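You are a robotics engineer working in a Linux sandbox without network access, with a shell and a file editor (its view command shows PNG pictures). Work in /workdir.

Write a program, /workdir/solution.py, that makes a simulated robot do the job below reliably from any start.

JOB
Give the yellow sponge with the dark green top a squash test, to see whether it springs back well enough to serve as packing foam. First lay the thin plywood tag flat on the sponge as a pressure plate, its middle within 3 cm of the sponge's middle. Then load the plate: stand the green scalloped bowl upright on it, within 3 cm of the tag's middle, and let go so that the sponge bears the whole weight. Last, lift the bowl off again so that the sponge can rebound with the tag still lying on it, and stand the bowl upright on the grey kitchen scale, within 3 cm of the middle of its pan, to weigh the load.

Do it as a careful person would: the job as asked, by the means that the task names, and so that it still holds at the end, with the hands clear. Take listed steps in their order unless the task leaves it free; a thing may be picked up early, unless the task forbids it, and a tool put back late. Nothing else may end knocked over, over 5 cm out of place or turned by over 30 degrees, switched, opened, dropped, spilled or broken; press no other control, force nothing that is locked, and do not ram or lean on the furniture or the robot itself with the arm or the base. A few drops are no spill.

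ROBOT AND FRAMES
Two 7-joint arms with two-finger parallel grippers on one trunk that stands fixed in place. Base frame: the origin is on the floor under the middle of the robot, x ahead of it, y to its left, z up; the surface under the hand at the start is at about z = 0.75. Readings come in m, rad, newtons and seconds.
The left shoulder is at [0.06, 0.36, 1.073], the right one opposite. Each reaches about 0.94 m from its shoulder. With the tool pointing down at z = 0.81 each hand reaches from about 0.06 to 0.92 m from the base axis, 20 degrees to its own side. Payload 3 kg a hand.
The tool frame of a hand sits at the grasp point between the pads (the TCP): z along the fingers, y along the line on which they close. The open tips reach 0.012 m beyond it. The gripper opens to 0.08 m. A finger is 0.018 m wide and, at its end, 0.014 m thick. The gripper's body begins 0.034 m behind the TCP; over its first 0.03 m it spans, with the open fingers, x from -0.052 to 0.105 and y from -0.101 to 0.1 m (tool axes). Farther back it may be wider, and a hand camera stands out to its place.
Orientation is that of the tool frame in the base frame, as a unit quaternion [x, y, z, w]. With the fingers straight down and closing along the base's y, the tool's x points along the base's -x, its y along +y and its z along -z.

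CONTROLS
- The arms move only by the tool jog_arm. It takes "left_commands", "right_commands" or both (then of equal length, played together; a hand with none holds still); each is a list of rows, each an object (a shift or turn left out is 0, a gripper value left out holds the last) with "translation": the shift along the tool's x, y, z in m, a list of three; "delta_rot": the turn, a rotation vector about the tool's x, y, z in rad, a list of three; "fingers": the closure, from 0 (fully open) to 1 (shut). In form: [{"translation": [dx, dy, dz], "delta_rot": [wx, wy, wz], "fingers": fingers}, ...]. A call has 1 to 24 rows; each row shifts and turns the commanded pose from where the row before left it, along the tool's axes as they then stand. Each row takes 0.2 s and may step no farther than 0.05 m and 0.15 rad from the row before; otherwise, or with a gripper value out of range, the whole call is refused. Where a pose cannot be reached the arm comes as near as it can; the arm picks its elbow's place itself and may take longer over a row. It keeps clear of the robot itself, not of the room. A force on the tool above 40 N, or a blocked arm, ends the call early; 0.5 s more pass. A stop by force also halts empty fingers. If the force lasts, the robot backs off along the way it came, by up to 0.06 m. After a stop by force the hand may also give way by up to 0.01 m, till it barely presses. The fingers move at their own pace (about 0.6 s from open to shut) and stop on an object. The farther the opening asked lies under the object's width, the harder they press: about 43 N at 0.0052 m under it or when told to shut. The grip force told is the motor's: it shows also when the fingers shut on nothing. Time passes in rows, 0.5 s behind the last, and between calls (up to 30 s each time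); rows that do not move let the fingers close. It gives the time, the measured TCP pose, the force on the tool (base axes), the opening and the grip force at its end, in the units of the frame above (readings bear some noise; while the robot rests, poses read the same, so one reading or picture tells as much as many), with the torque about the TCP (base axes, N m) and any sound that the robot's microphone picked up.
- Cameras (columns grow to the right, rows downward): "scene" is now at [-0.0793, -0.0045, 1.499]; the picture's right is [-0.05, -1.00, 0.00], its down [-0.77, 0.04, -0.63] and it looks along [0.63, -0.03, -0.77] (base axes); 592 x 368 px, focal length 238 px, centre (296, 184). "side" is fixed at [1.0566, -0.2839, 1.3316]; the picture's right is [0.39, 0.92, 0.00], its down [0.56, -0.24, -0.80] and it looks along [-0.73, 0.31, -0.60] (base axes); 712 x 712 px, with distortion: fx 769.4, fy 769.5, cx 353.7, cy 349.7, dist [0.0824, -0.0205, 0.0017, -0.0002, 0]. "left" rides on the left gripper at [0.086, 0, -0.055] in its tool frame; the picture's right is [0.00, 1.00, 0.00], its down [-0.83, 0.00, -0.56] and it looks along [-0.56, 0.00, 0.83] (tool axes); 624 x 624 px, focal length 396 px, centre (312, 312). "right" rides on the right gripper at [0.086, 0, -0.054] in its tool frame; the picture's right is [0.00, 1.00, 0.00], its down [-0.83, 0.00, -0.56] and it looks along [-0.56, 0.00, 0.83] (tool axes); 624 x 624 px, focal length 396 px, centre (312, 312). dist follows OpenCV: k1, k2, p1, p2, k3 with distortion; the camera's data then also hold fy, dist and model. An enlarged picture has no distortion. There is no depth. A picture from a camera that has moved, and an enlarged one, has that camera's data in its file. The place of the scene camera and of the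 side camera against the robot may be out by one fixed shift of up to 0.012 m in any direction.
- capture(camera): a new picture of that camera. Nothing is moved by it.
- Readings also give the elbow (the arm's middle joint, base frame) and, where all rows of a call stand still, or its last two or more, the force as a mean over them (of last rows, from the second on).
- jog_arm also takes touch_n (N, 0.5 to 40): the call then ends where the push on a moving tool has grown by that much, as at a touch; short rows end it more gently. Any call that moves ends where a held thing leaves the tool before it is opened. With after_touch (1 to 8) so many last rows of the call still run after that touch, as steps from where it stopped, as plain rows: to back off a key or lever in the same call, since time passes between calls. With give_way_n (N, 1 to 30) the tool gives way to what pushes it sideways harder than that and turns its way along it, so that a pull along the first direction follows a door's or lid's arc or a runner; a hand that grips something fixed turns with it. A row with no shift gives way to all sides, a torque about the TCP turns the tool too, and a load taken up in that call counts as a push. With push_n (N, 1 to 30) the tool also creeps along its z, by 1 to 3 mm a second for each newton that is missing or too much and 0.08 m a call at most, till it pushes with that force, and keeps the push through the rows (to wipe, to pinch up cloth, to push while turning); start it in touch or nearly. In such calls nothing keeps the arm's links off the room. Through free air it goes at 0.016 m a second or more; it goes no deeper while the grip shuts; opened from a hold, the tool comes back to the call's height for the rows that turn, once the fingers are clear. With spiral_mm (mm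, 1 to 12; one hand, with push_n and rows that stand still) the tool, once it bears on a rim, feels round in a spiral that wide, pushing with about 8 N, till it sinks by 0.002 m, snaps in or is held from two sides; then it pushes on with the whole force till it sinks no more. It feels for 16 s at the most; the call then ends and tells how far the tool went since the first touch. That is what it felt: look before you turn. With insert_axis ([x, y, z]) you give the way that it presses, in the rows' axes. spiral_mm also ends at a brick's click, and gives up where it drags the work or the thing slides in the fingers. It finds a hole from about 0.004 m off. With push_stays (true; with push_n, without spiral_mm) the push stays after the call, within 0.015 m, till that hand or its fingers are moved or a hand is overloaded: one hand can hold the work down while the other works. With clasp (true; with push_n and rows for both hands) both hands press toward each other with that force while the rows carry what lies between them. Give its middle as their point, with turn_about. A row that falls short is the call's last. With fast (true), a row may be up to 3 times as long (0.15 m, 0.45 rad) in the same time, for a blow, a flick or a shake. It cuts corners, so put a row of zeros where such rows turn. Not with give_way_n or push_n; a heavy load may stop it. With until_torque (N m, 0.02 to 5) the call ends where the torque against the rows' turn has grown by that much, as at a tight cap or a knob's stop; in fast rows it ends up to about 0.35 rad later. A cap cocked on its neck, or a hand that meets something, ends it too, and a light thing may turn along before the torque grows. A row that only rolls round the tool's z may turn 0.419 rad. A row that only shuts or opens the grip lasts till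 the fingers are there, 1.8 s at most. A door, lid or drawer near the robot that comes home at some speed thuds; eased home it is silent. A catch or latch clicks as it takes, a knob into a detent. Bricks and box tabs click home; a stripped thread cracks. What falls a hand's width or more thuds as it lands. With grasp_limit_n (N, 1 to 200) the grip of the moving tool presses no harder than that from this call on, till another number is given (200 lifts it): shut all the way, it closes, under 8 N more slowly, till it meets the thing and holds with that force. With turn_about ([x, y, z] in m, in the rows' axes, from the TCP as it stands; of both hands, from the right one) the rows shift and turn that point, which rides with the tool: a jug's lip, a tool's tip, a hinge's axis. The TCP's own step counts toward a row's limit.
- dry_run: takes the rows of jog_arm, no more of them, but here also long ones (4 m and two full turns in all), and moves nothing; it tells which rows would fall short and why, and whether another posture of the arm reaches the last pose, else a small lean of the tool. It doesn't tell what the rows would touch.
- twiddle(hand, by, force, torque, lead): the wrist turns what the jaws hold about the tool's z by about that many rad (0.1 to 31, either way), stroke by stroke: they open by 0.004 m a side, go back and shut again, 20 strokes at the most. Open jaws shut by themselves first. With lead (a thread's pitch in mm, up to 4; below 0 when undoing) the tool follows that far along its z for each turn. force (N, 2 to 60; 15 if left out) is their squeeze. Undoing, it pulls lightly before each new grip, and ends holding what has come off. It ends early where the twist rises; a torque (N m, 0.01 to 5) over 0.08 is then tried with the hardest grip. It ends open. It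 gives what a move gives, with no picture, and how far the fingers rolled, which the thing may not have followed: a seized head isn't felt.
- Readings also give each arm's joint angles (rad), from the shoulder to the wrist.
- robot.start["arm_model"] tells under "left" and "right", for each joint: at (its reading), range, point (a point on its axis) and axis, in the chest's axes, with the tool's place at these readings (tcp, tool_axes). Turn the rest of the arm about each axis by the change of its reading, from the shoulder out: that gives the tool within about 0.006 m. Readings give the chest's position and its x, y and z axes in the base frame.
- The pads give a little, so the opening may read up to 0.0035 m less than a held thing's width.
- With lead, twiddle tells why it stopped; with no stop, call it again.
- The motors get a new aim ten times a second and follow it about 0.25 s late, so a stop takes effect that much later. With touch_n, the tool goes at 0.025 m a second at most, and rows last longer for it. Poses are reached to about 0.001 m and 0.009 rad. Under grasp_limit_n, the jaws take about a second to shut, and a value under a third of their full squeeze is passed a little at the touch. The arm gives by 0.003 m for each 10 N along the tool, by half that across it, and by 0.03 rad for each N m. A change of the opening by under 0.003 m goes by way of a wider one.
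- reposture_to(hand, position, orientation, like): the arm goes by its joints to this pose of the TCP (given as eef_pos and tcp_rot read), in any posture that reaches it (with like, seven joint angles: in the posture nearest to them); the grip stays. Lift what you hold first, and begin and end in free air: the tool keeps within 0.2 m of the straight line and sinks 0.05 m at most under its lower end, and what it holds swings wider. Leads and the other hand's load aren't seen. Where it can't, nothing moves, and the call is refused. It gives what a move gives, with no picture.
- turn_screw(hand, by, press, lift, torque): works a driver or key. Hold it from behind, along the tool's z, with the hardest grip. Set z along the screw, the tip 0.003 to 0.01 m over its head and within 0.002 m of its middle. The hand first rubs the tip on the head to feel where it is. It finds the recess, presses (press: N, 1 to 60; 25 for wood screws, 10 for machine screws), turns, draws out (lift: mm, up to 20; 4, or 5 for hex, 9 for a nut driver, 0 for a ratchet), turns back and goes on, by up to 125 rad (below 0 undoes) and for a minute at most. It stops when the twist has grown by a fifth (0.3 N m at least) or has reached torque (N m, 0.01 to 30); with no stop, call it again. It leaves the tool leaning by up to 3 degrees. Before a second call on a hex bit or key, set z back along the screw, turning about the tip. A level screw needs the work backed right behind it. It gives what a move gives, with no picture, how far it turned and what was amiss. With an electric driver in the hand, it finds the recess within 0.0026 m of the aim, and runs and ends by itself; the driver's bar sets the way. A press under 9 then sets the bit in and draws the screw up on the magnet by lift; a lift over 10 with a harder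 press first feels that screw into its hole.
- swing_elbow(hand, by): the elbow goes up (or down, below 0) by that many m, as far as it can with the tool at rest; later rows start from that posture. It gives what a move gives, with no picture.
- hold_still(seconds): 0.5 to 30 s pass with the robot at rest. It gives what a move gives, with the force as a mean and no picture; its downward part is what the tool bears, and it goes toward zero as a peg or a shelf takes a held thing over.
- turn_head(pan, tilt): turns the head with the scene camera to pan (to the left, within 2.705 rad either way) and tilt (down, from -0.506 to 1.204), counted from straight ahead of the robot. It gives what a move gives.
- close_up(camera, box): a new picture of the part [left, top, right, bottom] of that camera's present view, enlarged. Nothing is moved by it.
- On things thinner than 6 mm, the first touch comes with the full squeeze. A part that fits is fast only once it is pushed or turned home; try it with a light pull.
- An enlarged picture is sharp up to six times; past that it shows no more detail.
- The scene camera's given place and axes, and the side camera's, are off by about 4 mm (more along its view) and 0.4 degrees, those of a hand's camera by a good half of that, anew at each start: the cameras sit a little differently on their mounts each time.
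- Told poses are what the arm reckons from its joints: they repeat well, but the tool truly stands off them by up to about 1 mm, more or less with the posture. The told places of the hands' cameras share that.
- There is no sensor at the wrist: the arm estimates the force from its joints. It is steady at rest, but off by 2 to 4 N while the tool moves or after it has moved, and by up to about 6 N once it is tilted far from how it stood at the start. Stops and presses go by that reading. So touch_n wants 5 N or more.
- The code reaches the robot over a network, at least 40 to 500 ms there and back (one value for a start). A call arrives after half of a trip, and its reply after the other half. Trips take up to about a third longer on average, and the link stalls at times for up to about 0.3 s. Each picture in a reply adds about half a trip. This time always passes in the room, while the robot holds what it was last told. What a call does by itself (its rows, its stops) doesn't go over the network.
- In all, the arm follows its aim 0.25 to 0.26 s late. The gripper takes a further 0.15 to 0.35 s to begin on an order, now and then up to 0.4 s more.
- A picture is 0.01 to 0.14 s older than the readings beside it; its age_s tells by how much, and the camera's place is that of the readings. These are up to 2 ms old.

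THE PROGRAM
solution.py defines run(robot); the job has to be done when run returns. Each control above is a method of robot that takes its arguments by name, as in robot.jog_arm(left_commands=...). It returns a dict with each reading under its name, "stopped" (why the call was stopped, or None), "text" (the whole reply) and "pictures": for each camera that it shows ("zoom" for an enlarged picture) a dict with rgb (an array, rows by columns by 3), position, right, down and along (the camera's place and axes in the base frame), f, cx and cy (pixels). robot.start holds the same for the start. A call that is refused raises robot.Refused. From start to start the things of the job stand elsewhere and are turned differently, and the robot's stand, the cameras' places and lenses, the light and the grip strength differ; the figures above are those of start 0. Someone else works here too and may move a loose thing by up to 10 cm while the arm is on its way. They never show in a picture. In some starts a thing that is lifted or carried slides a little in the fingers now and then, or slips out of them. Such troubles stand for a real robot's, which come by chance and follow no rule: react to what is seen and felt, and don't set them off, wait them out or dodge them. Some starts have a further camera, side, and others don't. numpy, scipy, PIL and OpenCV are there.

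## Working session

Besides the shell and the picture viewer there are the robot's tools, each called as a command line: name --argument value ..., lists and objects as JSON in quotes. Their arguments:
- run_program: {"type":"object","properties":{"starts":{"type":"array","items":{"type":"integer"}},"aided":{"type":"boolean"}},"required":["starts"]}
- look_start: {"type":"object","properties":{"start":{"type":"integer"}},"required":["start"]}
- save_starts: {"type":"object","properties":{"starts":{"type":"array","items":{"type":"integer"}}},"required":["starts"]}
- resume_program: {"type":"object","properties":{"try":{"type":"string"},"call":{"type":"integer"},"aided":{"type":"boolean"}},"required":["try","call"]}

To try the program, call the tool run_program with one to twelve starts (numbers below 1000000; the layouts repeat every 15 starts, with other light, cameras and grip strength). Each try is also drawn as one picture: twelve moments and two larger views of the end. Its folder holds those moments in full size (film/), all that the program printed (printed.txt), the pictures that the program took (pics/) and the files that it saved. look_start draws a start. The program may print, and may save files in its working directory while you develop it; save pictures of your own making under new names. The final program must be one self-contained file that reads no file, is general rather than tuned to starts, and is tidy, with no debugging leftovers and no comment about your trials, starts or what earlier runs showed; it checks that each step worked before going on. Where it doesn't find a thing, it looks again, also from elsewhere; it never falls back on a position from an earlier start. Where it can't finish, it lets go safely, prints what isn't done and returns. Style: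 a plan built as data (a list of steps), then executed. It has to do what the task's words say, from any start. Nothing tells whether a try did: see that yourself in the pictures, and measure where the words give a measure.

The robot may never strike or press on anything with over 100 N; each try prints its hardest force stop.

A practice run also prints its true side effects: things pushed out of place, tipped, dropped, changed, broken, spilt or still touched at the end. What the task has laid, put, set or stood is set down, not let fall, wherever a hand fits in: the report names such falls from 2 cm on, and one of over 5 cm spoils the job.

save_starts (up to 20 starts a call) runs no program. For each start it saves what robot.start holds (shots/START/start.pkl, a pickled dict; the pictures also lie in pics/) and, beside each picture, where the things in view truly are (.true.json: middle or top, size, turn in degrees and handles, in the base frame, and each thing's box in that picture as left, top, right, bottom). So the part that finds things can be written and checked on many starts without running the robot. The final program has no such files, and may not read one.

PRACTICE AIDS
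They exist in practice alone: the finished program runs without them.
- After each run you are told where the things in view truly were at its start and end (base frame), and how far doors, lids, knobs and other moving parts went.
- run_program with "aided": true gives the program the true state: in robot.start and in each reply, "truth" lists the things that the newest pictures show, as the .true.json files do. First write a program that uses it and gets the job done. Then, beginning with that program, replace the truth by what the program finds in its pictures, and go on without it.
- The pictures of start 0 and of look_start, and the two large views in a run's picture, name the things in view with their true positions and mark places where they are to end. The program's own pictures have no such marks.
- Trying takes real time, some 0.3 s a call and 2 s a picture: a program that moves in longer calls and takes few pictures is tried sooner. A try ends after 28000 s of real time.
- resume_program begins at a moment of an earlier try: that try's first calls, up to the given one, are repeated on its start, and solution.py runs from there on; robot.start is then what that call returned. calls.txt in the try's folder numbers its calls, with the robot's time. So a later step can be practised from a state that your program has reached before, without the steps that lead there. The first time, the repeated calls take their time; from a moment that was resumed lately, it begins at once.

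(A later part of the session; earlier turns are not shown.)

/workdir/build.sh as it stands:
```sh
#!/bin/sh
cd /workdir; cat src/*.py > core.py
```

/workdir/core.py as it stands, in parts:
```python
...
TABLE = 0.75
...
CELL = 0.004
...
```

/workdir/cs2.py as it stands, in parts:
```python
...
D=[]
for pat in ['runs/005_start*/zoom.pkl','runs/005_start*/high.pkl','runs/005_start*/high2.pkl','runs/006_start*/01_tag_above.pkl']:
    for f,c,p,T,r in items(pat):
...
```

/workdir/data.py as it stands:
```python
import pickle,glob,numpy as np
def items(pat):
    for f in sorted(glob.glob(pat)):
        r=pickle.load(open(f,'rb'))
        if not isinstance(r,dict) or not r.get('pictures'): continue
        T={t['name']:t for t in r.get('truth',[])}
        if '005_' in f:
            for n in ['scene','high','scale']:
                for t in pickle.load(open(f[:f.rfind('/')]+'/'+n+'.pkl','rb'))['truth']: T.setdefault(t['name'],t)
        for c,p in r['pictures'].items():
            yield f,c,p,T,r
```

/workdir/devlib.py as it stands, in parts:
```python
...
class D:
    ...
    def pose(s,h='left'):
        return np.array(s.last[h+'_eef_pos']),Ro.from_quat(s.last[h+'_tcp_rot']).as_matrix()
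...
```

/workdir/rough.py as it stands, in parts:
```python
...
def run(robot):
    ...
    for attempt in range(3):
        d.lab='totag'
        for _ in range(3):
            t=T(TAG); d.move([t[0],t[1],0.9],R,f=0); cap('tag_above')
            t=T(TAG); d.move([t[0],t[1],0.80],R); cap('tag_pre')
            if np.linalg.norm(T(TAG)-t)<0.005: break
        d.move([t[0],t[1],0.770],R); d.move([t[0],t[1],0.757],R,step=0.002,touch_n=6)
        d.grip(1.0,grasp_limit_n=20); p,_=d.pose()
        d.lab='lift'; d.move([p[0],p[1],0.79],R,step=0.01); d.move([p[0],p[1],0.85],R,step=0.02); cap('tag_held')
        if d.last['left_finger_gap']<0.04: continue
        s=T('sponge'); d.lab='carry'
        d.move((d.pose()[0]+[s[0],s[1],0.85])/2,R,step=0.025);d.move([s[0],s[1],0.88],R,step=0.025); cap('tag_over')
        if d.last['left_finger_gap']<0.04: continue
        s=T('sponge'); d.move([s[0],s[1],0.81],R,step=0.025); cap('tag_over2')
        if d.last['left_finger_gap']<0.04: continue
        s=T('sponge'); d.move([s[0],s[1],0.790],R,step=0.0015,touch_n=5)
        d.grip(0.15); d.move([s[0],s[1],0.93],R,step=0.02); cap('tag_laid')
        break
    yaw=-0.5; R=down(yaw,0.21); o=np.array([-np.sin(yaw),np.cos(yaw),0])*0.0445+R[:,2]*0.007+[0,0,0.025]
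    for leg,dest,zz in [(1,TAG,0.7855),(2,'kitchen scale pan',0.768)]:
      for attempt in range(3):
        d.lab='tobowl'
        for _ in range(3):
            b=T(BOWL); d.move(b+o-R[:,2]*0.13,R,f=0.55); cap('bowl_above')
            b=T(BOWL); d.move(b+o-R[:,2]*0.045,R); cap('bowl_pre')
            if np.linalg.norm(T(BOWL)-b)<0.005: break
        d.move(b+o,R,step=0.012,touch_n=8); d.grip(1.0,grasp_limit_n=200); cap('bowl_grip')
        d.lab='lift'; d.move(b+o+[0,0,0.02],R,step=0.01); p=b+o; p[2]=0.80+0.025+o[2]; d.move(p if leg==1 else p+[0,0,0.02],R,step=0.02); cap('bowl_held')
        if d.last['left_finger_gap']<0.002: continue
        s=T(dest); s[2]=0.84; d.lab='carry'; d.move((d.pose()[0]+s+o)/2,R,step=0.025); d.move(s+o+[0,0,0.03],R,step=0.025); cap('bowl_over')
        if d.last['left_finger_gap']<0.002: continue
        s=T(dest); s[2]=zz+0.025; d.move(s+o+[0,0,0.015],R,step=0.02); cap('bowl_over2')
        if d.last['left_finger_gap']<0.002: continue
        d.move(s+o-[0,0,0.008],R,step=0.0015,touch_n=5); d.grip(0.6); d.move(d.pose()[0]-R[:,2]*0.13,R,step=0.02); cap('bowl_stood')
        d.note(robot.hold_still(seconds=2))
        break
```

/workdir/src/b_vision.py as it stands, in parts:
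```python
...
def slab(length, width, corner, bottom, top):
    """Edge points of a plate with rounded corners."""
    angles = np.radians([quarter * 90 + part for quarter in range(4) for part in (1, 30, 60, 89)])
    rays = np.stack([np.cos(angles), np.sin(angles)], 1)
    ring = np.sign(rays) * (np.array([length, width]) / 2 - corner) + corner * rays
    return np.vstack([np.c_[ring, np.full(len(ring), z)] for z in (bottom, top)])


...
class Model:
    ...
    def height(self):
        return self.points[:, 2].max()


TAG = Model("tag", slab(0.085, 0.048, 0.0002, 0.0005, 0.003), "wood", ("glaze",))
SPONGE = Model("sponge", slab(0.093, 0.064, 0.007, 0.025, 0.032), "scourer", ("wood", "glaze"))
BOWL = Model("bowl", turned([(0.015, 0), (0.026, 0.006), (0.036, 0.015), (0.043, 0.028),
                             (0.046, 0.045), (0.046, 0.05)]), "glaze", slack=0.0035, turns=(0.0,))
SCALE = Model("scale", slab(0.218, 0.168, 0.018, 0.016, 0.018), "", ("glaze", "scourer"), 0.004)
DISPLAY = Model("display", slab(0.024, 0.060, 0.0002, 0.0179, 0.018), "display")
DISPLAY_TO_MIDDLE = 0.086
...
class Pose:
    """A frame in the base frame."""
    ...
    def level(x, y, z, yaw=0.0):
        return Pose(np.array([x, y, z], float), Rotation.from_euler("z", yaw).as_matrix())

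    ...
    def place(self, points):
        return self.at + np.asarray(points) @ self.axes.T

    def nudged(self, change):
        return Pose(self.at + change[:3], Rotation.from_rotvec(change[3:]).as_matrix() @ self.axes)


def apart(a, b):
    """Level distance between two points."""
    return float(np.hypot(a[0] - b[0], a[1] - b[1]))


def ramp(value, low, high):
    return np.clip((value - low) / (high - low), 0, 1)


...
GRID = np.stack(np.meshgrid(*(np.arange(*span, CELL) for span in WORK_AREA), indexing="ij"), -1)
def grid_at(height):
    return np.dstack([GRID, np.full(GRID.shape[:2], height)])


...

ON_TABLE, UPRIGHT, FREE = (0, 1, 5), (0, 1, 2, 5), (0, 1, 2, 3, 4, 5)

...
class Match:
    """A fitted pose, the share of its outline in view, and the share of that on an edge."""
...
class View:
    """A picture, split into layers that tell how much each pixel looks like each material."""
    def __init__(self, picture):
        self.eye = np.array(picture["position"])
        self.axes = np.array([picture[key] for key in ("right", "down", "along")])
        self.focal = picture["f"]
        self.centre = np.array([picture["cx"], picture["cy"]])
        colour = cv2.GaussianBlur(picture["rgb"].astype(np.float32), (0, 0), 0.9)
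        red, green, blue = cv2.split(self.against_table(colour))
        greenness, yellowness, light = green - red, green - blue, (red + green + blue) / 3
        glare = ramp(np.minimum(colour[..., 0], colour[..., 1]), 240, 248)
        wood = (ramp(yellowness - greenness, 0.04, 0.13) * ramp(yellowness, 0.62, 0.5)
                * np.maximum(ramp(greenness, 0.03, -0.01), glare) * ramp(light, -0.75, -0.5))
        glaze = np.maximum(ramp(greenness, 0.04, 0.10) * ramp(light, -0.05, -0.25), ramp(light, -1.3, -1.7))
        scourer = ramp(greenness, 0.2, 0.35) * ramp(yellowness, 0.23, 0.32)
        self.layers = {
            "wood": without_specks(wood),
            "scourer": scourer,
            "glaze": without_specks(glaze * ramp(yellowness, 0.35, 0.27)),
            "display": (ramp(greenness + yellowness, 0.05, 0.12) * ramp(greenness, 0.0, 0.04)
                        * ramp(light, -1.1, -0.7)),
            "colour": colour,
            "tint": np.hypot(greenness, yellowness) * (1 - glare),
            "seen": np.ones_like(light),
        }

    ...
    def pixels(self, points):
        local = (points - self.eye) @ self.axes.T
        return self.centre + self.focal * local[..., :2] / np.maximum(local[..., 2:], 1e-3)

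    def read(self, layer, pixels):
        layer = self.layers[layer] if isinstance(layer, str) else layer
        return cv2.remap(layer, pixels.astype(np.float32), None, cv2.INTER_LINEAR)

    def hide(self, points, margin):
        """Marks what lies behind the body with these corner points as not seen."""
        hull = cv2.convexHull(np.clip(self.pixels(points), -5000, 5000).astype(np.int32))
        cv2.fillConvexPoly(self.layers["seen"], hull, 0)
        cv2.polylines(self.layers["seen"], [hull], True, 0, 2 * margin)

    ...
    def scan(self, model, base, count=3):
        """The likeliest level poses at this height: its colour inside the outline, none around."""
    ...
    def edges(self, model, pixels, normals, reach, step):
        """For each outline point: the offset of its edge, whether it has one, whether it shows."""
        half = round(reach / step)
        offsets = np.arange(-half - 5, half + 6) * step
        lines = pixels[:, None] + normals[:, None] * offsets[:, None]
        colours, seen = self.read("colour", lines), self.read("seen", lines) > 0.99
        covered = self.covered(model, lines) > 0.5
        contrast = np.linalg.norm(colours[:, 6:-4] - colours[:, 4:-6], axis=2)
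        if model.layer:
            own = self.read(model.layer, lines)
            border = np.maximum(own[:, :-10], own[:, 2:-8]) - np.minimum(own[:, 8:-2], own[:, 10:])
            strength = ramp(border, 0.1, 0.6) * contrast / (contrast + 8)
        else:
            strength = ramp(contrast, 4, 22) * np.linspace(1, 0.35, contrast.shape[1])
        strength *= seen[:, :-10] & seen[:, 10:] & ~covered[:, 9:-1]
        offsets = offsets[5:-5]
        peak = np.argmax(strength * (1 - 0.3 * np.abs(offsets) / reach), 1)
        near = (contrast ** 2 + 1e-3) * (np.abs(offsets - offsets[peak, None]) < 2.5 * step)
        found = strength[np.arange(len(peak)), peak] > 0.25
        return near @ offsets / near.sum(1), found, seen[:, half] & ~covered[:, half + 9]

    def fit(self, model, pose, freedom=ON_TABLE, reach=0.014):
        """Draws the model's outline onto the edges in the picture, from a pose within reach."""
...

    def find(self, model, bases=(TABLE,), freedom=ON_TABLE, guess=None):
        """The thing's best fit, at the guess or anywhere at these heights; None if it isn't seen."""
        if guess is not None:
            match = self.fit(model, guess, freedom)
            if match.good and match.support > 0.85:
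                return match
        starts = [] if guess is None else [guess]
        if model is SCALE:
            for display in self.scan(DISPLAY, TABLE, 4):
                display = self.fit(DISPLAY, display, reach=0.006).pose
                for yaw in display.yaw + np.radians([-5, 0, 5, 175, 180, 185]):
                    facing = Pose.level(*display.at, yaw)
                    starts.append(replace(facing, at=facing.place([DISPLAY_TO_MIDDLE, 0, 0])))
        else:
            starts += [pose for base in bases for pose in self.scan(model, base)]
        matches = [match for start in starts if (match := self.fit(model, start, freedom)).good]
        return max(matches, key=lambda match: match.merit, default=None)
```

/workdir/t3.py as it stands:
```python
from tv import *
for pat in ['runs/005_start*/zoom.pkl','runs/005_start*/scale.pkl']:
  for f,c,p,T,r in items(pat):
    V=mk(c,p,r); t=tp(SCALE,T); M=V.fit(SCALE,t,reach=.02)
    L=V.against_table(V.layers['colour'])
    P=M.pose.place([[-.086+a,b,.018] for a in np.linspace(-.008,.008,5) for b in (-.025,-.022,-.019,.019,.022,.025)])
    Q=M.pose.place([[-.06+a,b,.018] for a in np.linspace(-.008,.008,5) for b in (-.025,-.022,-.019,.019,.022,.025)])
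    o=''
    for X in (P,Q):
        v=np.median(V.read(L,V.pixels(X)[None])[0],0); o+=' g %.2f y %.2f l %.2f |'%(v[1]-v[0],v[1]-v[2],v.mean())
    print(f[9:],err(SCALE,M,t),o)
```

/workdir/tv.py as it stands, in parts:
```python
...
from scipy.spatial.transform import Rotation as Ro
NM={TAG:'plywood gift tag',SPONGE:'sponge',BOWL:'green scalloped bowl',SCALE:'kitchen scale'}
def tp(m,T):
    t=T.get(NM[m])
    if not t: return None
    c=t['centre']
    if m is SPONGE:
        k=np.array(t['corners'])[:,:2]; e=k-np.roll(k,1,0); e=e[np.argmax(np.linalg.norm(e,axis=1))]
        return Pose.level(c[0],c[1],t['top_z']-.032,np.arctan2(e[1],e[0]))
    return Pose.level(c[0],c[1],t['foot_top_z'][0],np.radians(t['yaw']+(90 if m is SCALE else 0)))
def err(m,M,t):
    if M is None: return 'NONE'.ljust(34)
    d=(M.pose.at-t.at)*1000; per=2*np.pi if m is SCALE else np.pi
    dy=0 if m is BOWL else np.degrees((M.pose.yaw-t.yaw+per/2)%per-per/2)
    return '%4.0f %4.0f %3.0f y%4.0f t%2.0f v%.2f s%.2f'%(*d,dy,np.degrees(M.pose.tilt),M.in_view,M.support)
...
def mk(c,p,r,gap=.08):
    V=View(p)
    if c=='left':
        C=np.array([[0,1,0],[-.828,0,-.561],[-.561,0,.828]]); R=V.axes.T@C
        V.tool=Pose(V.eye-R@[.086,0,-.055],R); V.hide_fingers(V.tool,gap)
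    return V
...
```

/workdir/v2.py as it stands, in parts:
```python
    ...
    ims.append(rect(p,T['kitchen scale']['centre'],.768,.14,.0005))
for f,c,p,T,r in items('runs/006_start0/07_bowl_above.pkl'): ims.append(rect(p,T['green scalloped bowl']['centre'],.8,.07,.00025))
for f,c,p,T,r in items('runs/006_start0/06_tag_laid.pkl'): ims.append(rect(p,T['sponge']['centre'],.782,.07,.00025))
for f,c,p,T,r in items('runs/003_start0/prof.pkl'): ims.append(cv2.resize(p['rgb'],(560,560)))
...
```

View /workdir/v/m.png

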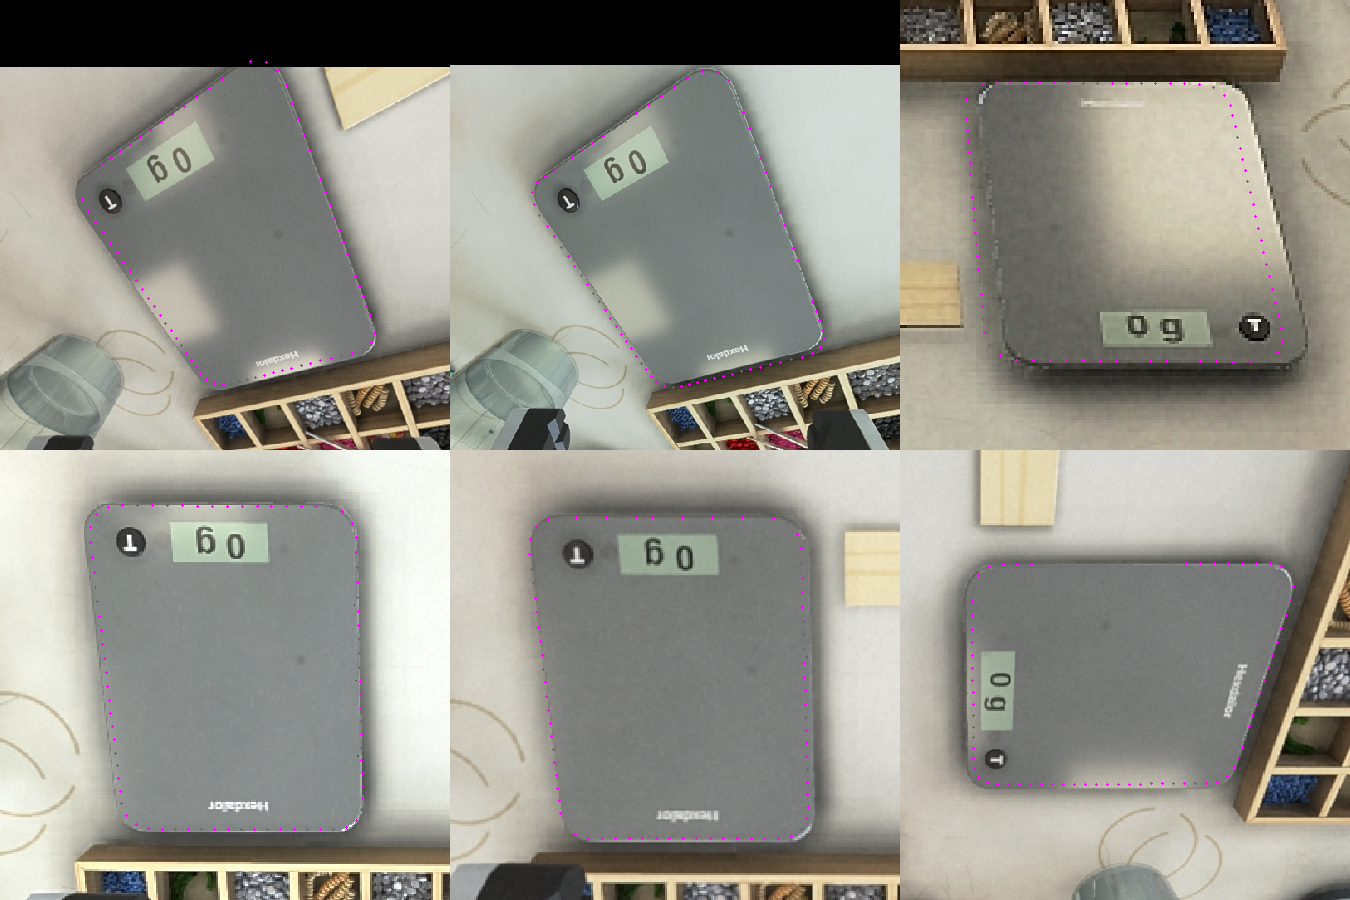

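```bash
cd /workdir && python3 - <<'E'
s=open('src/b_vision.py').read()
s=s.replace('''            strength = ramp(contrast, 4, 22) * np.linspace(1, 0.35, contrast.shape[1])
''','''            gradual = (colours[:, 10:] - colours[:, :-10]) / 5
            contrast = np.linalg.norm(colours[:, 6:-4] - colours[:, 4:-6] - gradual, axis=2)
            strength = ramp(contrast, 2, 14) * np.linspace(1, 0.45, contrast.shape[1])
''')
s=s.replace("ON_TABLE, UPRIGHT, FREE = (0, 1, 5), (0, 1, 2, 5), (0, 1, 2, 3, 4, 5)","LEVEL, FREE = (0, 1, 2, 5), (0, 1, 2, 3, 4, 5)").replace("ON_TABLE","LEVEL")
a=s.index('    def find(')
s=s[:a]+'''    def settle(self, model, pose, base):
        """The level pose at this height that looks the same as the fitted one, but for its size."""
        ray = pose.place([0, 0, model.height]) - self.eye
        x, y, _ = self.eye + ray * (base + model.height - self.eye[2]) / ray[2]
        return Pose.level(x, y, base, pose.yaw)

    def starts(self, model, base):
        if model is not SCALE:
            return self.scan(model, base)
        poses = []
        for display in self.scan(DISPLAY, base, 4):
            display = self.settle(DISPLAY, self.fit(DISPLAY, display, reach=0.006).pose, base)
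            for yaw in display.yaw + np.radians([-5, 0, 5, 175, 180, 185]):
                facing = Pose.level(*display.at, yaw)
                poses.append(replace(facing, at=facing.place([DISPLAY_TO_MIDDLE, 0, 0])))
        return poses

    def match(self, model, start):
        """The level fit from this start, if it is good and of about the right size."""
        match = self.fit(model, start)
        size_error = abs(match.pose.at[2] - start.at[2]) / (self.eye[2] - start.at[2])
        if match.good and size_error < 0.09:
            return Match(self.settle(model, match.pose, start.at[2]), match.in_view,
                         match.support - size_error)
        return None

    def find(self, model, bases=(TABLE,), guess=None):
        """The thing's best level fit, at the guess or anywhere at these heights, or None."""
        matches = [self.match(model, guess)] if guess else []
        if not any(match and match.support > 0.8 for match in matches):
            matches += [self.match(model, start) for base in bases for start in self.starts(model, base)]
        return max(filter(None, matches), key=lambda match: match.merit, default=None)

'''
open('src/b_vision.py','w').write(s)
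E
./build.sh; python3 t3.py | cut -c1-56;  python3 tv.py 'runs/005_start*/zoom.pkl' 'runs/005_start*/high.pkl'
```

```text
start0/zoom.pkl   25   -2 -37 y  -1 t 0 v1.00 s0.85  g 0
start1/zoom.pkl   36   -9 -30 y  -1 t 0 v1.00 s0.89  g 0
start10/zoom.pkl   30    9 -25 y  -1 t 0 v0.99 s0.92  g 
start11/zoom.pkl   31  -13 -41 y  -1 t 0 v1.00 s0.94  g 
start2/zoom.pkl   28    5 -31 y  -1 t 0 v1.00 s0.95  g 0
start3/zoom.pkl   26   -5 -29 y  -0 t 0 v1.00 s0.81  g 0
start4/zoom.pkl   15   -3 -30 y  -0 t 0 v1.00 s0.79  g 0
start5/zoom.pkl   44  -14 -42 y   0 t 0 v1.00 s0.89  g 0
start6/zoom.pkl   31    3 -33 y   0 t 0 v1.00 s0.90  g 0
start7/zoom.pkl   37    1 -38 y  -0 t 0 v1.00 s0.93  g 0
start8/zoom.pkl   24  -16 -27 y  -0 t 0 v1.00 s0.72  g 0
start9/zoom.pkl   31   -7 -32 y  -0 t 0 v1.00 s0.93  g 0
start0/scale.pkl   -0    1  -3 y  -0 t 0 v0.97 s0.97  g 
start1/scale.pkl   -5    5  -0 y  -1 t 0 v0.95 s0.99  g 
start10/scale.pkl    2   -4  -4 y  -0 t 0 v1.00 s0.99  g
start11/scale.pkl   -1    1  -2 y  -0 t 0 v0.97 s0.99  g
start2/scale.pkl   -1    2   4 y  -0 t 0 v0.97 s0.99  g 
start3/scale.pkl    0   -3  -2 y   0 t 0 v1.00 s0.97  g 
start4/scale.pkl    2   -1  -5 y  -0 t 0 v1.00 s0.96  g 
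start5/scale.pkl    2   -1  -9 y  -0 t 0 v1.00 s0.99  g 
start6/scale.pkl    3   -3  -4 y  -0 t 0 v1.00 s0.95  g 
start7/scale.pkl   -1    1  -1 y   0 t 0 v0.97 s0.99  g 
start8/scale.pkl   -0   -3  -2 y   0 t 0 v0.97 s0.99  g 
start9/scale.pkl   -1    2   1 y  -0 t 0 v0.97 s0.99  g 
start0/zoom   |  -2    3   0 y   0 t 0 v1.00 s0.96|  -5    1   0 y   0 t 0 v1.00 s0.99|  -5    1   0 y   0 t 0 v1.00 s0.99| -11    5   0 y  -0 t 0 v1.00 s0.92 0.33
start1/zoom   |  10   -6   0 y  -1 t 0 v1.00 s1.00|   9   -6   0 y  -0 t 0 v1.00 s0.99|   9   -7   0 y   0 t 0 v1.00 s0.94|  10   -4   0 y  -1 t 0 v1.00 s0.80 0.34
start10/zoom  |   6   10   0 y  -0 t 0 v1.00 s1.00|   5    8   0 y   0 t 0 v0.95 s0.99|   9   12   0 y   0 t 0 v1.00 s0.95|   4   12   0 y  -1 t 0 v0.99 s0.89 0.33
start11/zoom  |  -7   -7   0 y  -0 t 0 v1.00 s0.99|  -7   -7   0 y   0 t 0 v0.99 s0.99|  -8   -8   0 y   0 t 0 v1.00 s0.97| -10   -5   0 y  -1 t 0 v1.00 s0.89 0.33
start2/zoom   |   0    8   0 y  -0 t 0 v1.00 s0.96|  -2    7   0 y  -0 t 0 v1.00 s0.99|   0    8   0 y   0 t 0 v1.00 s1.00|  -1    9   0 y  -1 t 0 v1.00 s0.93 0.33
start3/zoom   |   2   -2   0 y   0 t 0 v1.00 s0.99|   0   -2   0 y  -0 t 0 v1.00 s1.00|   2   -2   0 y   0 t 0 v1.00 s0.97|  -1    1   0 y   0 t 0 v1.00 s0.82 0.33
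start4/zoom   |  -4    0   0 y   0 t 0 v1.00 s0.98|  -6   -0   0 y  -0 t 0 v1.00 s1.00|  -7   -1   0 y   0 t 0 v1.00 s0.92| -12    2   0 y   1 t 0 v1.00 s0.90 0.33
start5/zoom   |   4   -9   0 y   1 t 0 v1.00 s0.99|   3   -8   0 y   0 t 0 v1.00 s1.00|   3  -10   0 y   0 t 0 v1.00 s0.96|   1   -8   0 y   1 t 0 v1.00 s0.95 0.32
start6/zoom   |  -0   10   0 y   2 t 0 v1.00 s0.99|  -1    6   0 y   1 t 0 v1.00 s0.99|  -4   12   0 y   0 t 0 v1.00 s0.88|   3   11   0 y   0 t 0 v1.00 s0.88 0.33
start7/zoom   |   5    2   0 y  -1 t 0 v1.00 s0.99|   4    2   0 y   0 t 0 v1.00 s0.99|   5    1   0 y   0 t 0 v1.00 s0.95|   0    6   0 y  -0 t 0 v1.00 s0.89 0.32
start8/zoom   |   2   -8   0 y  -0 t 0 v1.00 s0.99|  -2  -11   0 y  -0 t 0 v1.00 s0.98|   3   -6   0 y   0 t 0 v1.00 s0.92|  -1   -8   0 y   1 t 0 v1.00 s0.82 0.33
start9/zoom   |   2   -2   0 y   0 t 0 v1.00 s0.99|   2   -3   0 y   0 t 0 v0.99 s1.00|   3   -2   0 y   0 t 0 v1.00 s0.82|   0   -0   0 y  -0 t 0 v1.00 s0.88 0.33
start0/high   |  -1    1   0 y   0 t 0 v1.00 s0.98|  -2    0   0 y   0 t 0 v1.00 s1.00|   1    1   0 y   0 t 0 v1.00 s0.98|  -3    1   0 y  -1 t 0 v0.86 s0.96 0.30
start1/high   |  -4    3   0 y  -0 t 0 v1.00 s0.99|  -6    2   0 y  -0 t 0 v1.00 s0.98|   1    5   0 y   0 t 0 v0.79 s0.93|  -6   -2   0 y  -0 t 0 v1.00 s0.96 0.35
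start10/high  |   1   -3   0 y  -0 t 0 v1.00 s0.94|   1   -2   0 y   0 t 0 v0.95 s0.99|   2   -3   0 y   0 t 0 v0.79 s0.89|  -0   -2   0 y   0 t 0 v0.85 s0.86 0.35
start11/high  |  -1    1   0 y   0 t 0 v1.00 s0.98|  -1   -1   0 y   0 t 0 v1.00 s1.00|   2    2   0 y   0 t 0 v1.00 s0.98|  -0   -0   0 y  -0 t 0 v0.86 s0.93 0.30
start2/high   |   2   -0   0 y  -0 t 0 v1.00 s1.00|  -1    1   0 y   0 t 0 v0.76 s0.98|   7    5   0 y   0 t 0 v0.84 s0.96|   2   -2   0 y   0 t 0 v0.91 s0.94 0.34
start3/high   |   2   -3   0 y   1 t 0 v1.00 s0.98|   2   -4   0 y  -0 t 0 v1.00 s1.00|   2   -2   0 y   0 t 0 v1.00 s0.97|   1   -2   0 y   0 t 0 v0.86 s1.00 0.30
start4/high   |  -0    1   0 y   0 t 0 v1.00 s0.98|   0    2   0 y  -0 t 0 v0.99 s1.00|   1   -1   0 y   0 t 0 v1.00 s0.89|  -3    2   0 y  -0 t 0 v1.00 s0.98 0.31
start5/high   |  -2   -1   0 y   0 t 0 v1.00 s0.96|  -1   -0   0 y  -0 t 0 v1.00 s0.99|  -2   -3   0 y   0 t 0 v1.00 s0.86|  -5    2   0 y  -1 t 0 v0.95 s0.88 0.34
start6/high   |   3   -1   0 y   1 t 0 v1.00 s0.98|   4   -1   0 y   0 t 0 v0.97 s0.99|   4    0   0 y   0 t 0 v1.00 s0.92|   2   -1   0 y   0 t 0 v1.00 s0.95 0.30
start7/high   |  -1    0   0 y   0 t 0 v1.00 s0.99|  -1    2   0 y   0 t 0 v1.00 s0.99|  -2    3   0 y   0 t 0 v0.65 s0.96|  -0    1   0 y   0 t 0 v0.94 s0.95 0.35
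start8/high   |   0   -4   0 y   0 t 0 v1.00 s0.98|  -1   -4   0 y   0 t 0 v0.46 s1.00|   1   -3   0 y   0 t 0 v1.00 s0.96|   0   -3   0 y   0 t 0 v1.00 s0.95 0.29
start9/high   |  -2   -0   0 y  -0 t 0 v1.00 s0.99|  -3   -3   0 y   0 t 0 v1.00 s0.99|   1    2   0 y   0 t 0 v1.00 s0.95|  -1   -3   0 y  -0 t 0 v0.86 s0.98 0.34
```

```bash
cd /workdir && python3 - <<'E'
s=open('src/b_vision.py').read()
s=s.replace('''            gradual = (colours[:, 10:] - colours[:, :-10]) / 5
            contrast = np.linalg.norm(colours[:, 6:-4] - colours[:, 4:-6] - gradual, axis=2)
            strength = ramp(contrast, 2, 14)''','''            gradual = np.linalg.norm(colours[:, 10:] - colours[:, :-10], axis=2) / 5
            strength = ramp(contrast - gradual, 2, 14)''')
open('src/b_vision.py','w').write(s)
E
./build.sh; python3 t3.py | cut -c1-56 | head -12
cat > t4.py <<'E'
from tv import *
from collections import defaultdict
HT=slab(.085+.02,.048+.006,.001,.006,.016)
st=defaultdict(list)
for f,c,p,T,r in items('runs/006_start*/*.pkl'):
    n=f.split('/')[-1][3:-4]
    gap={'tag_above':.08,'tag_pre':.08,'tag_held':.047,'tag_over':.047,'tag_over2':.047,'tag_laid':.068,'bowl_above':.036,'bowl_pre':.036,'bowl_stood':.032}.get(n,.004)
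    V=mk(c,p,r,gap)
    tb,tt=tp(BOWL,T),tp(TAG,T)
    if n in('tag_over','tag_over2'):
        if tt is None or np.linalg.norm(tt.at-V.tool.at)>.02: continue
        V.hide(V.tool.place(HT),3)
    if n in('bowl_over','bowl_over2'): V.hide(Pose(tb.at,np.eye(3)).place(BOWL.points*[1.1,1.1,1]),8)
    k=int(f.split('/')[-1][:2])
    ms={'tag_above':[TAG],'tag_pre':[TAG],'tag_over':[SPONGE],'tag_over2':[SPONGE],'tag_laid':[TAG,SPONGE],'bowl_above':[BOWL],'bowl_pre':[BOWL],'bowl_stood':[BOWL]}.get(n,[])
    ts=tp(SCALE,T)
    onsc=ts is not None and tb is not None and apart(ts.at,tb.at)<.05
    if n in('bowl_over','bowl_over2'): ms=[SCALE] if onsc else [TAG,SPONGE]
    if n=='bowl_stood' and onsc: ms=[BOWL,SCALE]
    for m in ms:
        t=tp(m,T)
        if t is None: continue
        g=t.nudged(np.array([.004,-.004,0,0,0,.03]))
        M=V.find(m,bases=(t.at[2],),guess=g); M2=V.find(m,bases=(t.at[2],))
        F=V.fit(m,g,FREE if m is TAG else LEVEL)
        st[n+' '+m.name].append((f[14:].split('/')[0]+'/%d'%k,m,M,M2,F,t))
for n,L in st.items():
    print('==',n,len(L))
    for lab,j in (('guess',2),('scan',3),('free',4)):
        ok=[l for l in L if l[j]]
        e=np.array([[*(l[j].pose.at-l[5].at)*1000,np.degrees(l[j].pose.tilt),l[j].in_view,l[j].support] for l in ok]).reshape(-1,6)
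        d=np.hypot(e[:,0],e[:,1])
        if len(ok): print('  %-5s none %s  d med %.1f max %.1f (%s) z %.0f..%.0f tilt %.0f view min %.2f sup min %.2f'%(lab,[l[0] for l in L if not l[j]],np.median(d),d.max(),ok[d.argmax()][0],e[:,2].min(),e[:,2].max(),e[:,3].max(),e[:,4].min(),e[:,5].min()))
        else: print('  ',lab,'all none')
E
python3 t4.py
```

```text
start0/zoom.pkl   -0    1  -7 y  -0 t 0 v1.00 s1.00  g 0
start1/zoom.pkl    8   -7   1 y  -1 t 0 v1.00 s0.94  g 0
start10/zoom.pkl    5   10   3 y  -0 t 0 v0.96 s0.96  g 
start11/zoom.pkl   -2   -9  -5 y  -1 t 0 v1.00 s0.99  g 
start2/zoom.pkl   -1    6   1 y  -0 t 0 v1.00 s1.00  g 0
start3/zoom.pkl    6   -3  -3 y  -1 t 0 v1.00 s0.89  g 0
start4/zoom.pkl   -4   -0  -3 y  -0 t 0 v1.00 s0.96  g 0
start5/zoom.pkl    5   -9  -0 y  -0 t 0 v1.00 s0.99  g 0
start6/zoom.pkl    2    9   2 y   0 t 0 v1.00 s0.97  g 0
start7/zoom.pkl   11    2  -7 y  -0 t 0 v1.00 s0.99  g 0
start8/zoom.pkl   -3   -9   6 y  -0 t 0 v1.00 s0.85  g 0
start9/zoom.pkl    6   -4  -2 y  -0 t 0 v1.00 s0.96  g 0
== tag_above tag 19
  guess none []  d med 2.3 max 3.8 (6/1) z 0..0 tilt 0 view min 1.00 sup min 0.97
  scan  none []  d med 2.3 max 3.8 (6/1) z 0..0 tilt 0 view min 1.00 sup min 0.97
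  free  none []  d med 2.2 max 5.8 (6/1) z -7..4 tilt 3 view min 1.00 sup min 0.99
== tag_pre tag 19
  guess none []  d med 1.6 max 5.1 (2/2) z 0..0 tilt 0 view min 0.86 sup min 0.90
  scan  none []  d med 1.6 max 5.1 (2/2) z 0..0 tilt 0 view min 0.88 sup min 0.90
  free  none []  d med 2.6 max 6.1 (6/2) z -6..5 tilt 1 view min 0.88 sup min 0.94
== tag_over sponge 9
  guess none ['12/12']  d med 2.1 max 4.6 (13/8) z 0..0 tilt 0 view min 0.34 sup min 0.96
  scan  none ['12/12']  d med 2.1 max 4.6 (13/8) z 0..0 tilt 0 view min 0.34 sup min 0.96
  free  none []  d med 2.5 max 5.7 (12/12) z -4..7 tilt 0 view min 0.25 sup min 0.00
== tag_over2 sponge 8
  guess none ['0/5', '12/13', '13/9', '14/5', '2/7', '4/7', '6/5']  d med 0.9 max 0.9 (11/5) z 0..0 tilt 0 view min 0.30 sup min 0.82
  scan  none ['0/5', '12/13', '13/9', '14/5', '2/7', '4/7', '6/5']  d med 0.9 max 0.9 (11/5) z 0..0 tilt 0 view min 0.30 sup min 0.78
  free  none []  d med 3.5 max 5.8 (6/5) z -5..2 tilt 0 view min 0.00 sup min 0.00
== tag_laid tag 8
  guess none []  d med 2.0 max 4.2 (6/6) z 0..0 tilt 0 view min 1.00 sup min 0.95
  scan  none []  d med 2.0 max 4.2 (6/6) z 0..0 tilt 0 view min 1.00 sup min 0.95
  free  none []  d med 2.3 max 4.6 (6/6) z -4..7 tilt 1 view min 1.00 sup min 0.97
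== tag_laid sponge 8
  guess none ['12/14']  d med 1.6 max 4.0 (6/6) z 0..0 tilt 0 view min 0.69 sup min 0.80
  scan  none ['12/14']  d med 1.6 max 4.0 (6/6) z 0..0 tilt 0 view min 0.69 sup min 0.80
  free  none []  d med 2.6 max 5.7 (12/14) z -3..7 tilt 0 view min 0.69 sup min 0.00
== bowl_above bowl 20
  guess none []  d med 2.7 max 4.9 (6/7) z 0..0 tilt 0 view min 1.00 sup min 0.81
  scan  none []  d med 2.7 max 4.9 (6/7) z 0..0 tilt 0 view min 1.00 sup min 0.84
  free  none []  d med 2.7 max 7.5 (6/7) z -6..7 tilt 0 view min 1.00 sup min 0.81
== bowl_pre bowl 20
  guess none ['7/12']  d med 2.3 max 6.0 (2/17) z 0..0 tilt 0 view min 0.86 sup min 0.72
  scan  none ['7/12']  d med 2.8 max 6.0 (2/17) z 0..0 tilt 0 view min 0.86 sup min 0.72
  free  none []  d med 2.6 max 11.1 (4/10) z -7..7 tilt 0 view min 0.86 sup min 0.62
== bowl_over tag 10
  guess none []  d med 1.5 max 3.6 (12/19) z 0..0 tilt 0 view min 0.61 sup min 0.90
  scan  none ['6/11']  d med 1.4 max 3.6 (12/19) z 0..0 tilt 0 view min 0.61 sup min 0.93
  free  none []  d med 2.8 max 4.2 (12/19) z -5..5 tilt 2 view min 0.62 sup min 0.92
== bowl_over sponge 10
  guess none ['12/19', '7/15', '9/16']  d med 1.5 max 3.0 (13/15) z 0..0 tilt 0 view min 0.49 sup min 0.90
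  scan  none ['12/19', '7/15', '9/16']  d med 1.5 max 3.0 (13/15) z 0..0 tilt 0 view min 0.49 sup min 0.90
  free  none []  d med 2.9 max 5.7 (12/19) z -4..6 tilt 0 view min 0.00 sup min 0.00
== bowl_over2 tag 10
  guess none ['13/16']  d med 1.2 max 4.2 (12/20) z 0..0 tilt 0 view min 0.36 sup min 0.73
  scan  none ['13/16', '6/12']  d med 1.3 max 4.1 (12/20) z 0..0 tilt 0 view min 0.35 sup min 0.73
  free  none []  d med 2.6 max 4.9 (6/12) z -3..3 tilt 6 view min 0.36 sup min 0.62
== bowl_over2 sponge 10
  guess none ['12/20', '7/16', '9/17']  d med 1.7 max 3.3 (13/16) z 0..0 tilt 0 view min 0.33 sup min 0.83
  scan  none ['12/20', '7/16', '9/17']  d med 1.7 max 3.4 (13/16) z 0..0 tilt 0 view min 0.35 sup min 0.84
  free  none []  d med 3.0 max 5.7 (12/20) z -4..6 tilt 0 view min 0.00 sup min 0.00
== bowl_stood bowl 20
  guess none []  d med 1.7 max 4.9 (2/15) z 0..0 tilt 0 view min 1.00 sup min 0.83
  scan  none []  d med 1.6 max 4.7 (2/15) z 0..0 tilt 0 view min 1.00 sup min 0.86
  free  none []  d med 2.6 max 5.6 (13/17) z -5..6 tilt 0 view min 1.00 sup min 0.85
== bowl_over scale 10
  guess none []  d med 2.3 max 3.5 (6/18) z 0..0 tilt 0 view min 0.47 sup min 0.97
  scan  none []  d med 2.3 max 3.5 (6/18) z 0..0 tilt 0 view min 0.47 sup min 0.97
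  free  none []  d med 3.2 max 6.6 (2/20) z -3..2 tilt 0 view min 0.47 sup min 0.73
== bowl_over2 scale 10
   guess all none
   scan all none
  free  none []  d med 2.5 max 5.0 (2/21) z -4..2 tilt 0 view min 0.24 sup min 0.95
== bowl_stood scale 10
  guess none []  d med 2.0 max 3.9 (6/20) z 0..0 tilt 0 view min 0.72 sup min 0.90
  scan  none []  d med 1.9 max 3.8 (6/20) z 0..0 tilt 0 view min 0.72 sup min 0.94
  free  none []  d med 2.8 max 4.2 (6/20) z -3..7 tilt 0 view min 0.72 sup min 0.90
```

```bash
cd /workdir && ls runs/006_start6/film runs/007_start*/film | head -30; python3 - <<'E'
import cv2,glob,numpy as np
fs=sorted(glob.glob('runs/006_start6/film/*'))
print([cv2.imread(f).shape for f in fs[:2]])
a=cv2.imread('shots/0/pics/000_side.png'); b=cv2.imread('shots/3/pics/000_scene.png'); c=cv2.imread(fs[2]); d=cv2.imread(fs[5])
ims=[cv2.resize(i,(int(i.shape[1]*600/i.shape[0]),600)) for i in (a,c,d)]
cv2.imwrite('v/m.png',np.hstack(ims))
E
```

```text
runs/006_start6/film:
00_0s.png
01_8s.png
02_15s.png
03_30s.png
04_38s.png
05_49s.png
06_55s.png
07_70s.png
08_77s.png
09_87s.png
10_94s.png
11_102s.png

runs/007_start7/film:
00_0s.png
01_7s.png
02_24s.png
03_36s.png
04_47s.png
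05_57s.png
06_75s.png
07_86s.png
08_97s.png
09_108s.png
10_130s.png
11_138s.png

runs/007_start9/film:
00_0s.png
[(400, 640, 3), (400, 640, 3)]
```

View /workdir/v/m.png

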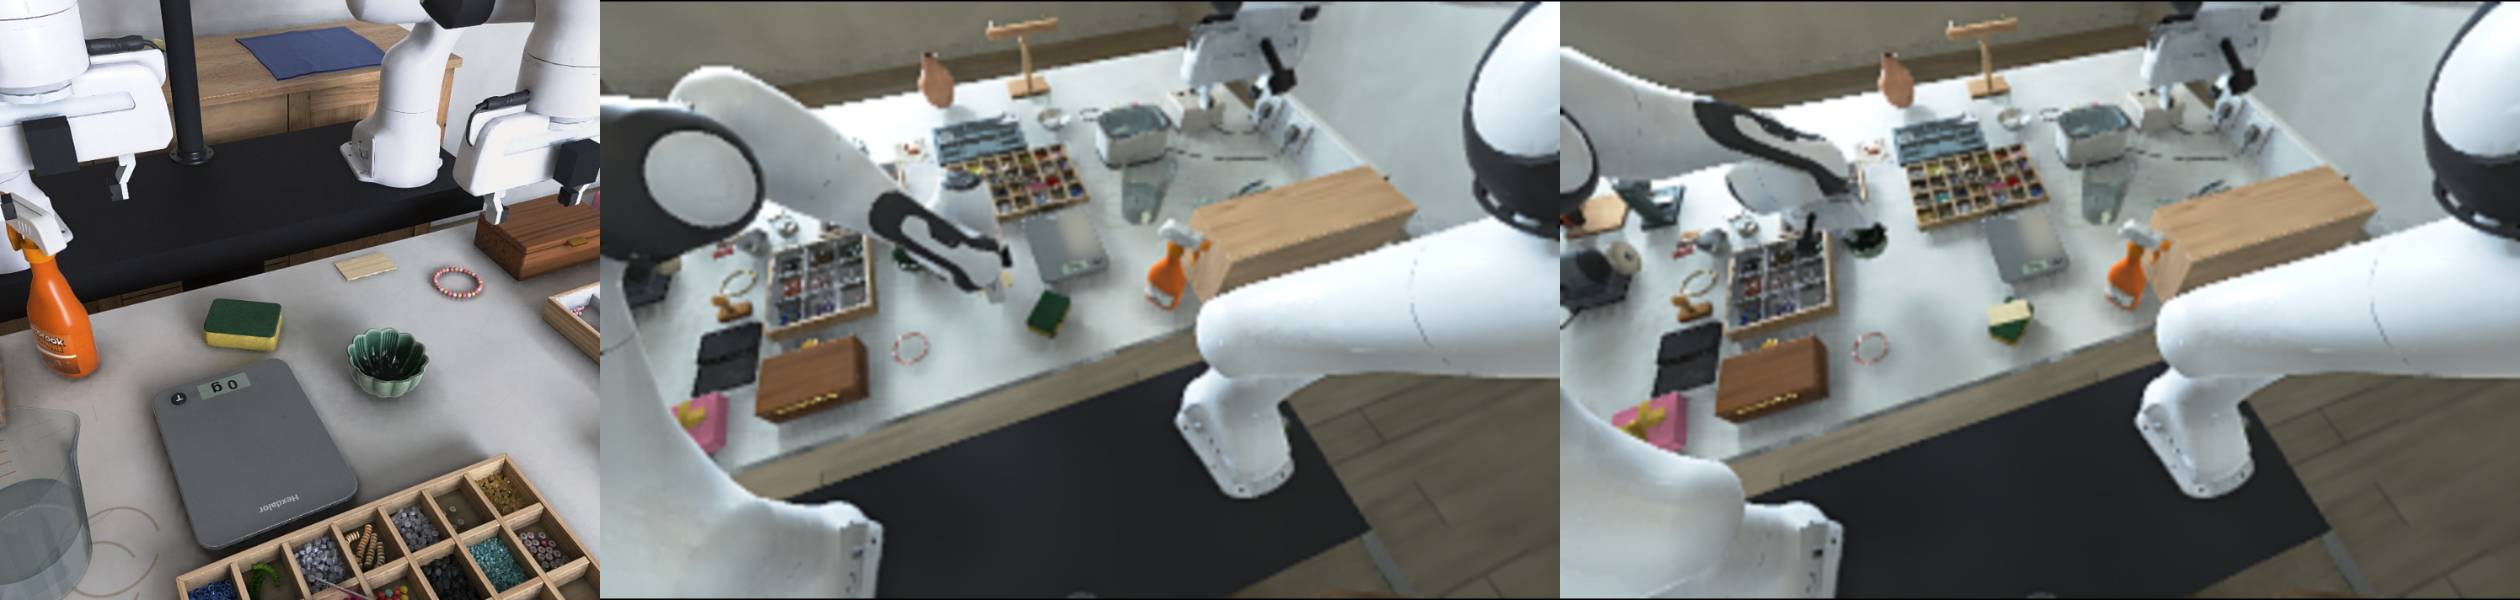

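```bash
cd /workdir && cat > src/c_room.py <<'E'

# ---------------------------------------------------------------- room for the hand

LEVELS = np.arange(0, 0.26, 0.004)


def clutter_heights(view, places):
    """For each cell of the table, how high something other than the job's things may stand there.

    A cell is free from that height on at which the head sees bare table through it.
    """
    light = view.layers["light"]
    slope = np.hypot(*(cv2.Sobel(light, -1, *order) for order in ((1, 0), (0, 1)))) / 8
    busy = ((slope > 0.035) | (view.layers["tint"] > 0.22) | (light < -1.0)).astype(np.uint8)
    _, parts, stats, _ = cv2.connectedComponentsWithStats(1 - cv2.dilate(busy, np.ones((3, 3))))
    sizes = stats[:, cv2.CC_STAT_AREA]
    sizes[0] = 0
    bare = cv2.dilate((sizes[parts] > 0.15 * sizes.max()).astype(np.float32), np.ones((3, 3)))
    for model, pose in places.items():
        body = np.vstack([pose.place(model.points), pose.place(model.points * [1, 1, 0])])
        hull = cv2.convexHull(view.pixels(body).astype(np.int32))
        cv2.fillConvexPoly(bare, hull, 1)
        cv2.polylines(bare, [hull], True, 1, 9)
    blocked = view.read(bare, view.pixels(grid_at(TABLE))) < 0.5
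    blocked[:np.argmax((~blocked).mean(1) > 0.35) + 4] = False
    heights = np.zeros(blocked.shape, np.float32)
    for level in LEVELS:
        blocked &= view.read(bare, view.pixels(grid_at(TABLE + level))) < 0.5
        heights[blocked] = level
    return cv2.dilate(heights, cv2.getStructuringElement(cv2.MORPH_ELLIPSE, (5, 5)))


class Room:
    """Tells how far points are, sideways, from anything that reaches up to their height."""

    def __init__(self, clutter, places):
        heights = clutter.copy()
        for model, pose in places.items():
            points = pose.place(model.points)
            patch = np.zeros_like(heights)
            cv2.fillConvexPoly(patch, cv2.convexHull(self.cells(points)[:, ::-1].copy()),
                               points[:, 2].max() - TABLE)
            heights = np.maximum(heights, patch)
        self.distances = np.full((len(LEVELS) + 1, *heights.shape), 1.0, np.float32)
        for index, level in enumerate(LEVELS):
            taken = (heights > max(level - 0.002, 0.005)).astype(np.uint8)
            outside, inside = (cv2.distanceTransform(part, cv2.DIST_L2, 3) for part in (1 - taken, taken))
            self.distances[index] = np.minimum((outside - inside - 0.5) * CELL, 1.0)

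    @staticmethod
    def cells(points):
        cells = np.round((points[:, :2] - GRID[0, 0]) / CELL).astype(np.int32)
        return np.clip(cells, 0, np.array(GRID.shape[:2], np.int32) - 1)

    def around(self, points):
        level = np.clip((points[:, 2] - TABLE) // LEVELS[1], 0, len(LEVELS)).astype(int)
        return float(self.distances[(level, *self.cells(points).T)].min())


def hand_points(gap):
    """Points on the outside of the hand, in its tool frame."""
    def sheet(xs, ys, z):
        return [(x, y, z) for x in np.linspace(*xs) for y in np.linspace(*ys)]

    points = (sheet((-0.03, 0.03, 4), (-0.101, 0.101, 13), -0.036)
              + sheet((-0.052, 0.105, 10), (-0.026, 0.026, 4), -0.034)
              + sheet((-0.055, 0.055, 5), (-0.055, 0.055, 5), -0.10))
    for side in (-1, 1):
        for z, thickness in ((0.012, 0.014), (-0.005, 0.018), (-0.02, 0.026)):
            points += sheet((-0.009, 0.009, 2), (side * gap / 2, side * (gap / 2 + thickness), 2), z)
    return np.array(points)

E
python3 - <<'E'
s=open('/workdir/src/b_vision.py').read()
s=s.replace('''            "colour": colour,
''','''            "colour": colour,
            "light": light,
''')
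open('/workdir/src/b_vision.py','w').write(s)
E
./build.sh; cat > t5.py <<'E'
from tv import *
ims=[]
for f,c,p,T,r in items('runs/005_start*/zoom.pkl'):
    V=View(p); pl={m:V.find(m).pose for m in NM}
    t0=time.time(); H=clutter_heights(V,pl); t1=time.time(); R=Room(H,pl); 
    rgb=V.read('colour',V.pixels(grid_at(TABLE))).astype(np.uint8)
    hm=cv2.applyColorMap((np.clip(H/.12,0,1)*255).astype(np.uint8),cv2.COLORMAP_TURBO)[...,::-1]
    im=np.where((H>0.005)[...,None],rgb//2+hm//2,rgb)[::-1,::-1]
    ims.append(cv2.resize(im,None,fx=1.7,fy=1.7))
print(t1-t0,time.time()-t1)
cv2.imwrite('v/m.png',np.vstack([np.hstack(ims[i:i+4]) for i in range(0,12,4)])[...,::-1])
for f,c,p,T,r in items('runs/006_start*/*bowl_over.pkl'):
    V=mk(c,p,r,.004); t=tp(BOWL,T)
    g=Pose(V.tool.place([0,-.039,.027])-[0,0,.025],np.eye(3))
    M=V.fit(BOWL,g,reach=.012); print(f[14:],err(BOWL,M,t),((g.at-t.at)*1000).round(),T['green scalloped bowl']['tilt'])
E
python3 t5.py
```

```text
0.11451029777526855 0.02988743782043457
0/11_bowl_over.pkl   -2    2   3 y   0 t 0 v0.40 s0.97 [-2.  1. -0.] 1
0/18_bowl_over.pkl    0    2   1 y   0 t 0 v0.41 s0.97 [ 2. -1. -1.] 0
11/11_bowl_over.pkl   -3   -0   2 y   0 t 0 v0.50 s0.95 [-1.  1.  8.] 0
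11/18_bowl_over.pkl   -1    3   3 y   0 t 0 v0.41 s0.97 [-0. -0.  0.] 1
12/19_bowl_over.pkl    0   -5  -1 y   0 t 0 v0.42 s0.82 [-1. -1. -1.] 1
12/26_bowl_over.pkl   -3   -2  -1 y   0 t 0 v0.45 s0.81 [ 1. -2.  1.] 0
13/15_bowl_over.pkl   -3   -3  -1 y   0 t 0 v0.42 s0.88 [-1.  1. -0.] 0
13/22_bowl_over.pkl   -3   -1   1 y   0 t 0 v0.41 s0.85 [-0. -0. -0.] 1
14/11_bowl_over.pkl    1   -1  -1 y   0 t 0 v0.45 s0.86 [ 1. -1.  1.] 1
14/18_bowl_over.pkl    1   -0  -2 y   0 t 0 v0.46 s0.92 [ 1. -1.  0.] 0
2/13_bowl_over.pkl   -3    3  10 y   0 t 0 v0.36 s0.93 [ 1. -2. -0.] 1
2/20_bowl_over.pkl   -2    3   8 y   0 t 0 v0.35 s0.89 [ 0. -2. -1.] 1
4/13_bowl_over.pkl    1   -1  -1 y   0 t 0 v0.44 s0.91 [-1. -1. -1.] 0
4/20_bowl_over.pkl    3   -2  -3 y   0 t 0 v0.45 s0.92 [-1. -0. -1.] 0
6/11_bowl_over.pkl    2   -1   1 y   0 t 0 v0.44 s0.89 [-0. -1.  1.] 0
6/18_bowl_over.pkl    3   -2  -1 y   0 t 0 v0.45 s0.94 [-0. -1.  1.] 0
7/15_bowl_over.pkl   -1    1   4 y   0 t 0 v0.40 s0.84 [-0.  1.  1.] 2
7/22_bowl_over.pkl   -2    3   3 y   0 t 0 v0.40 s0.94 [-0.  0.  0.] 0
9/16_bowl_over.pkl   -3   -2   4 y   0 t 0 v0.39 s0.74 [0. 0. 0.] 0
9/23_bowl_over.pkl    0    2   6 y   0 t 0 v0.41 s1.00 [1. 0. 4.] 3
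```

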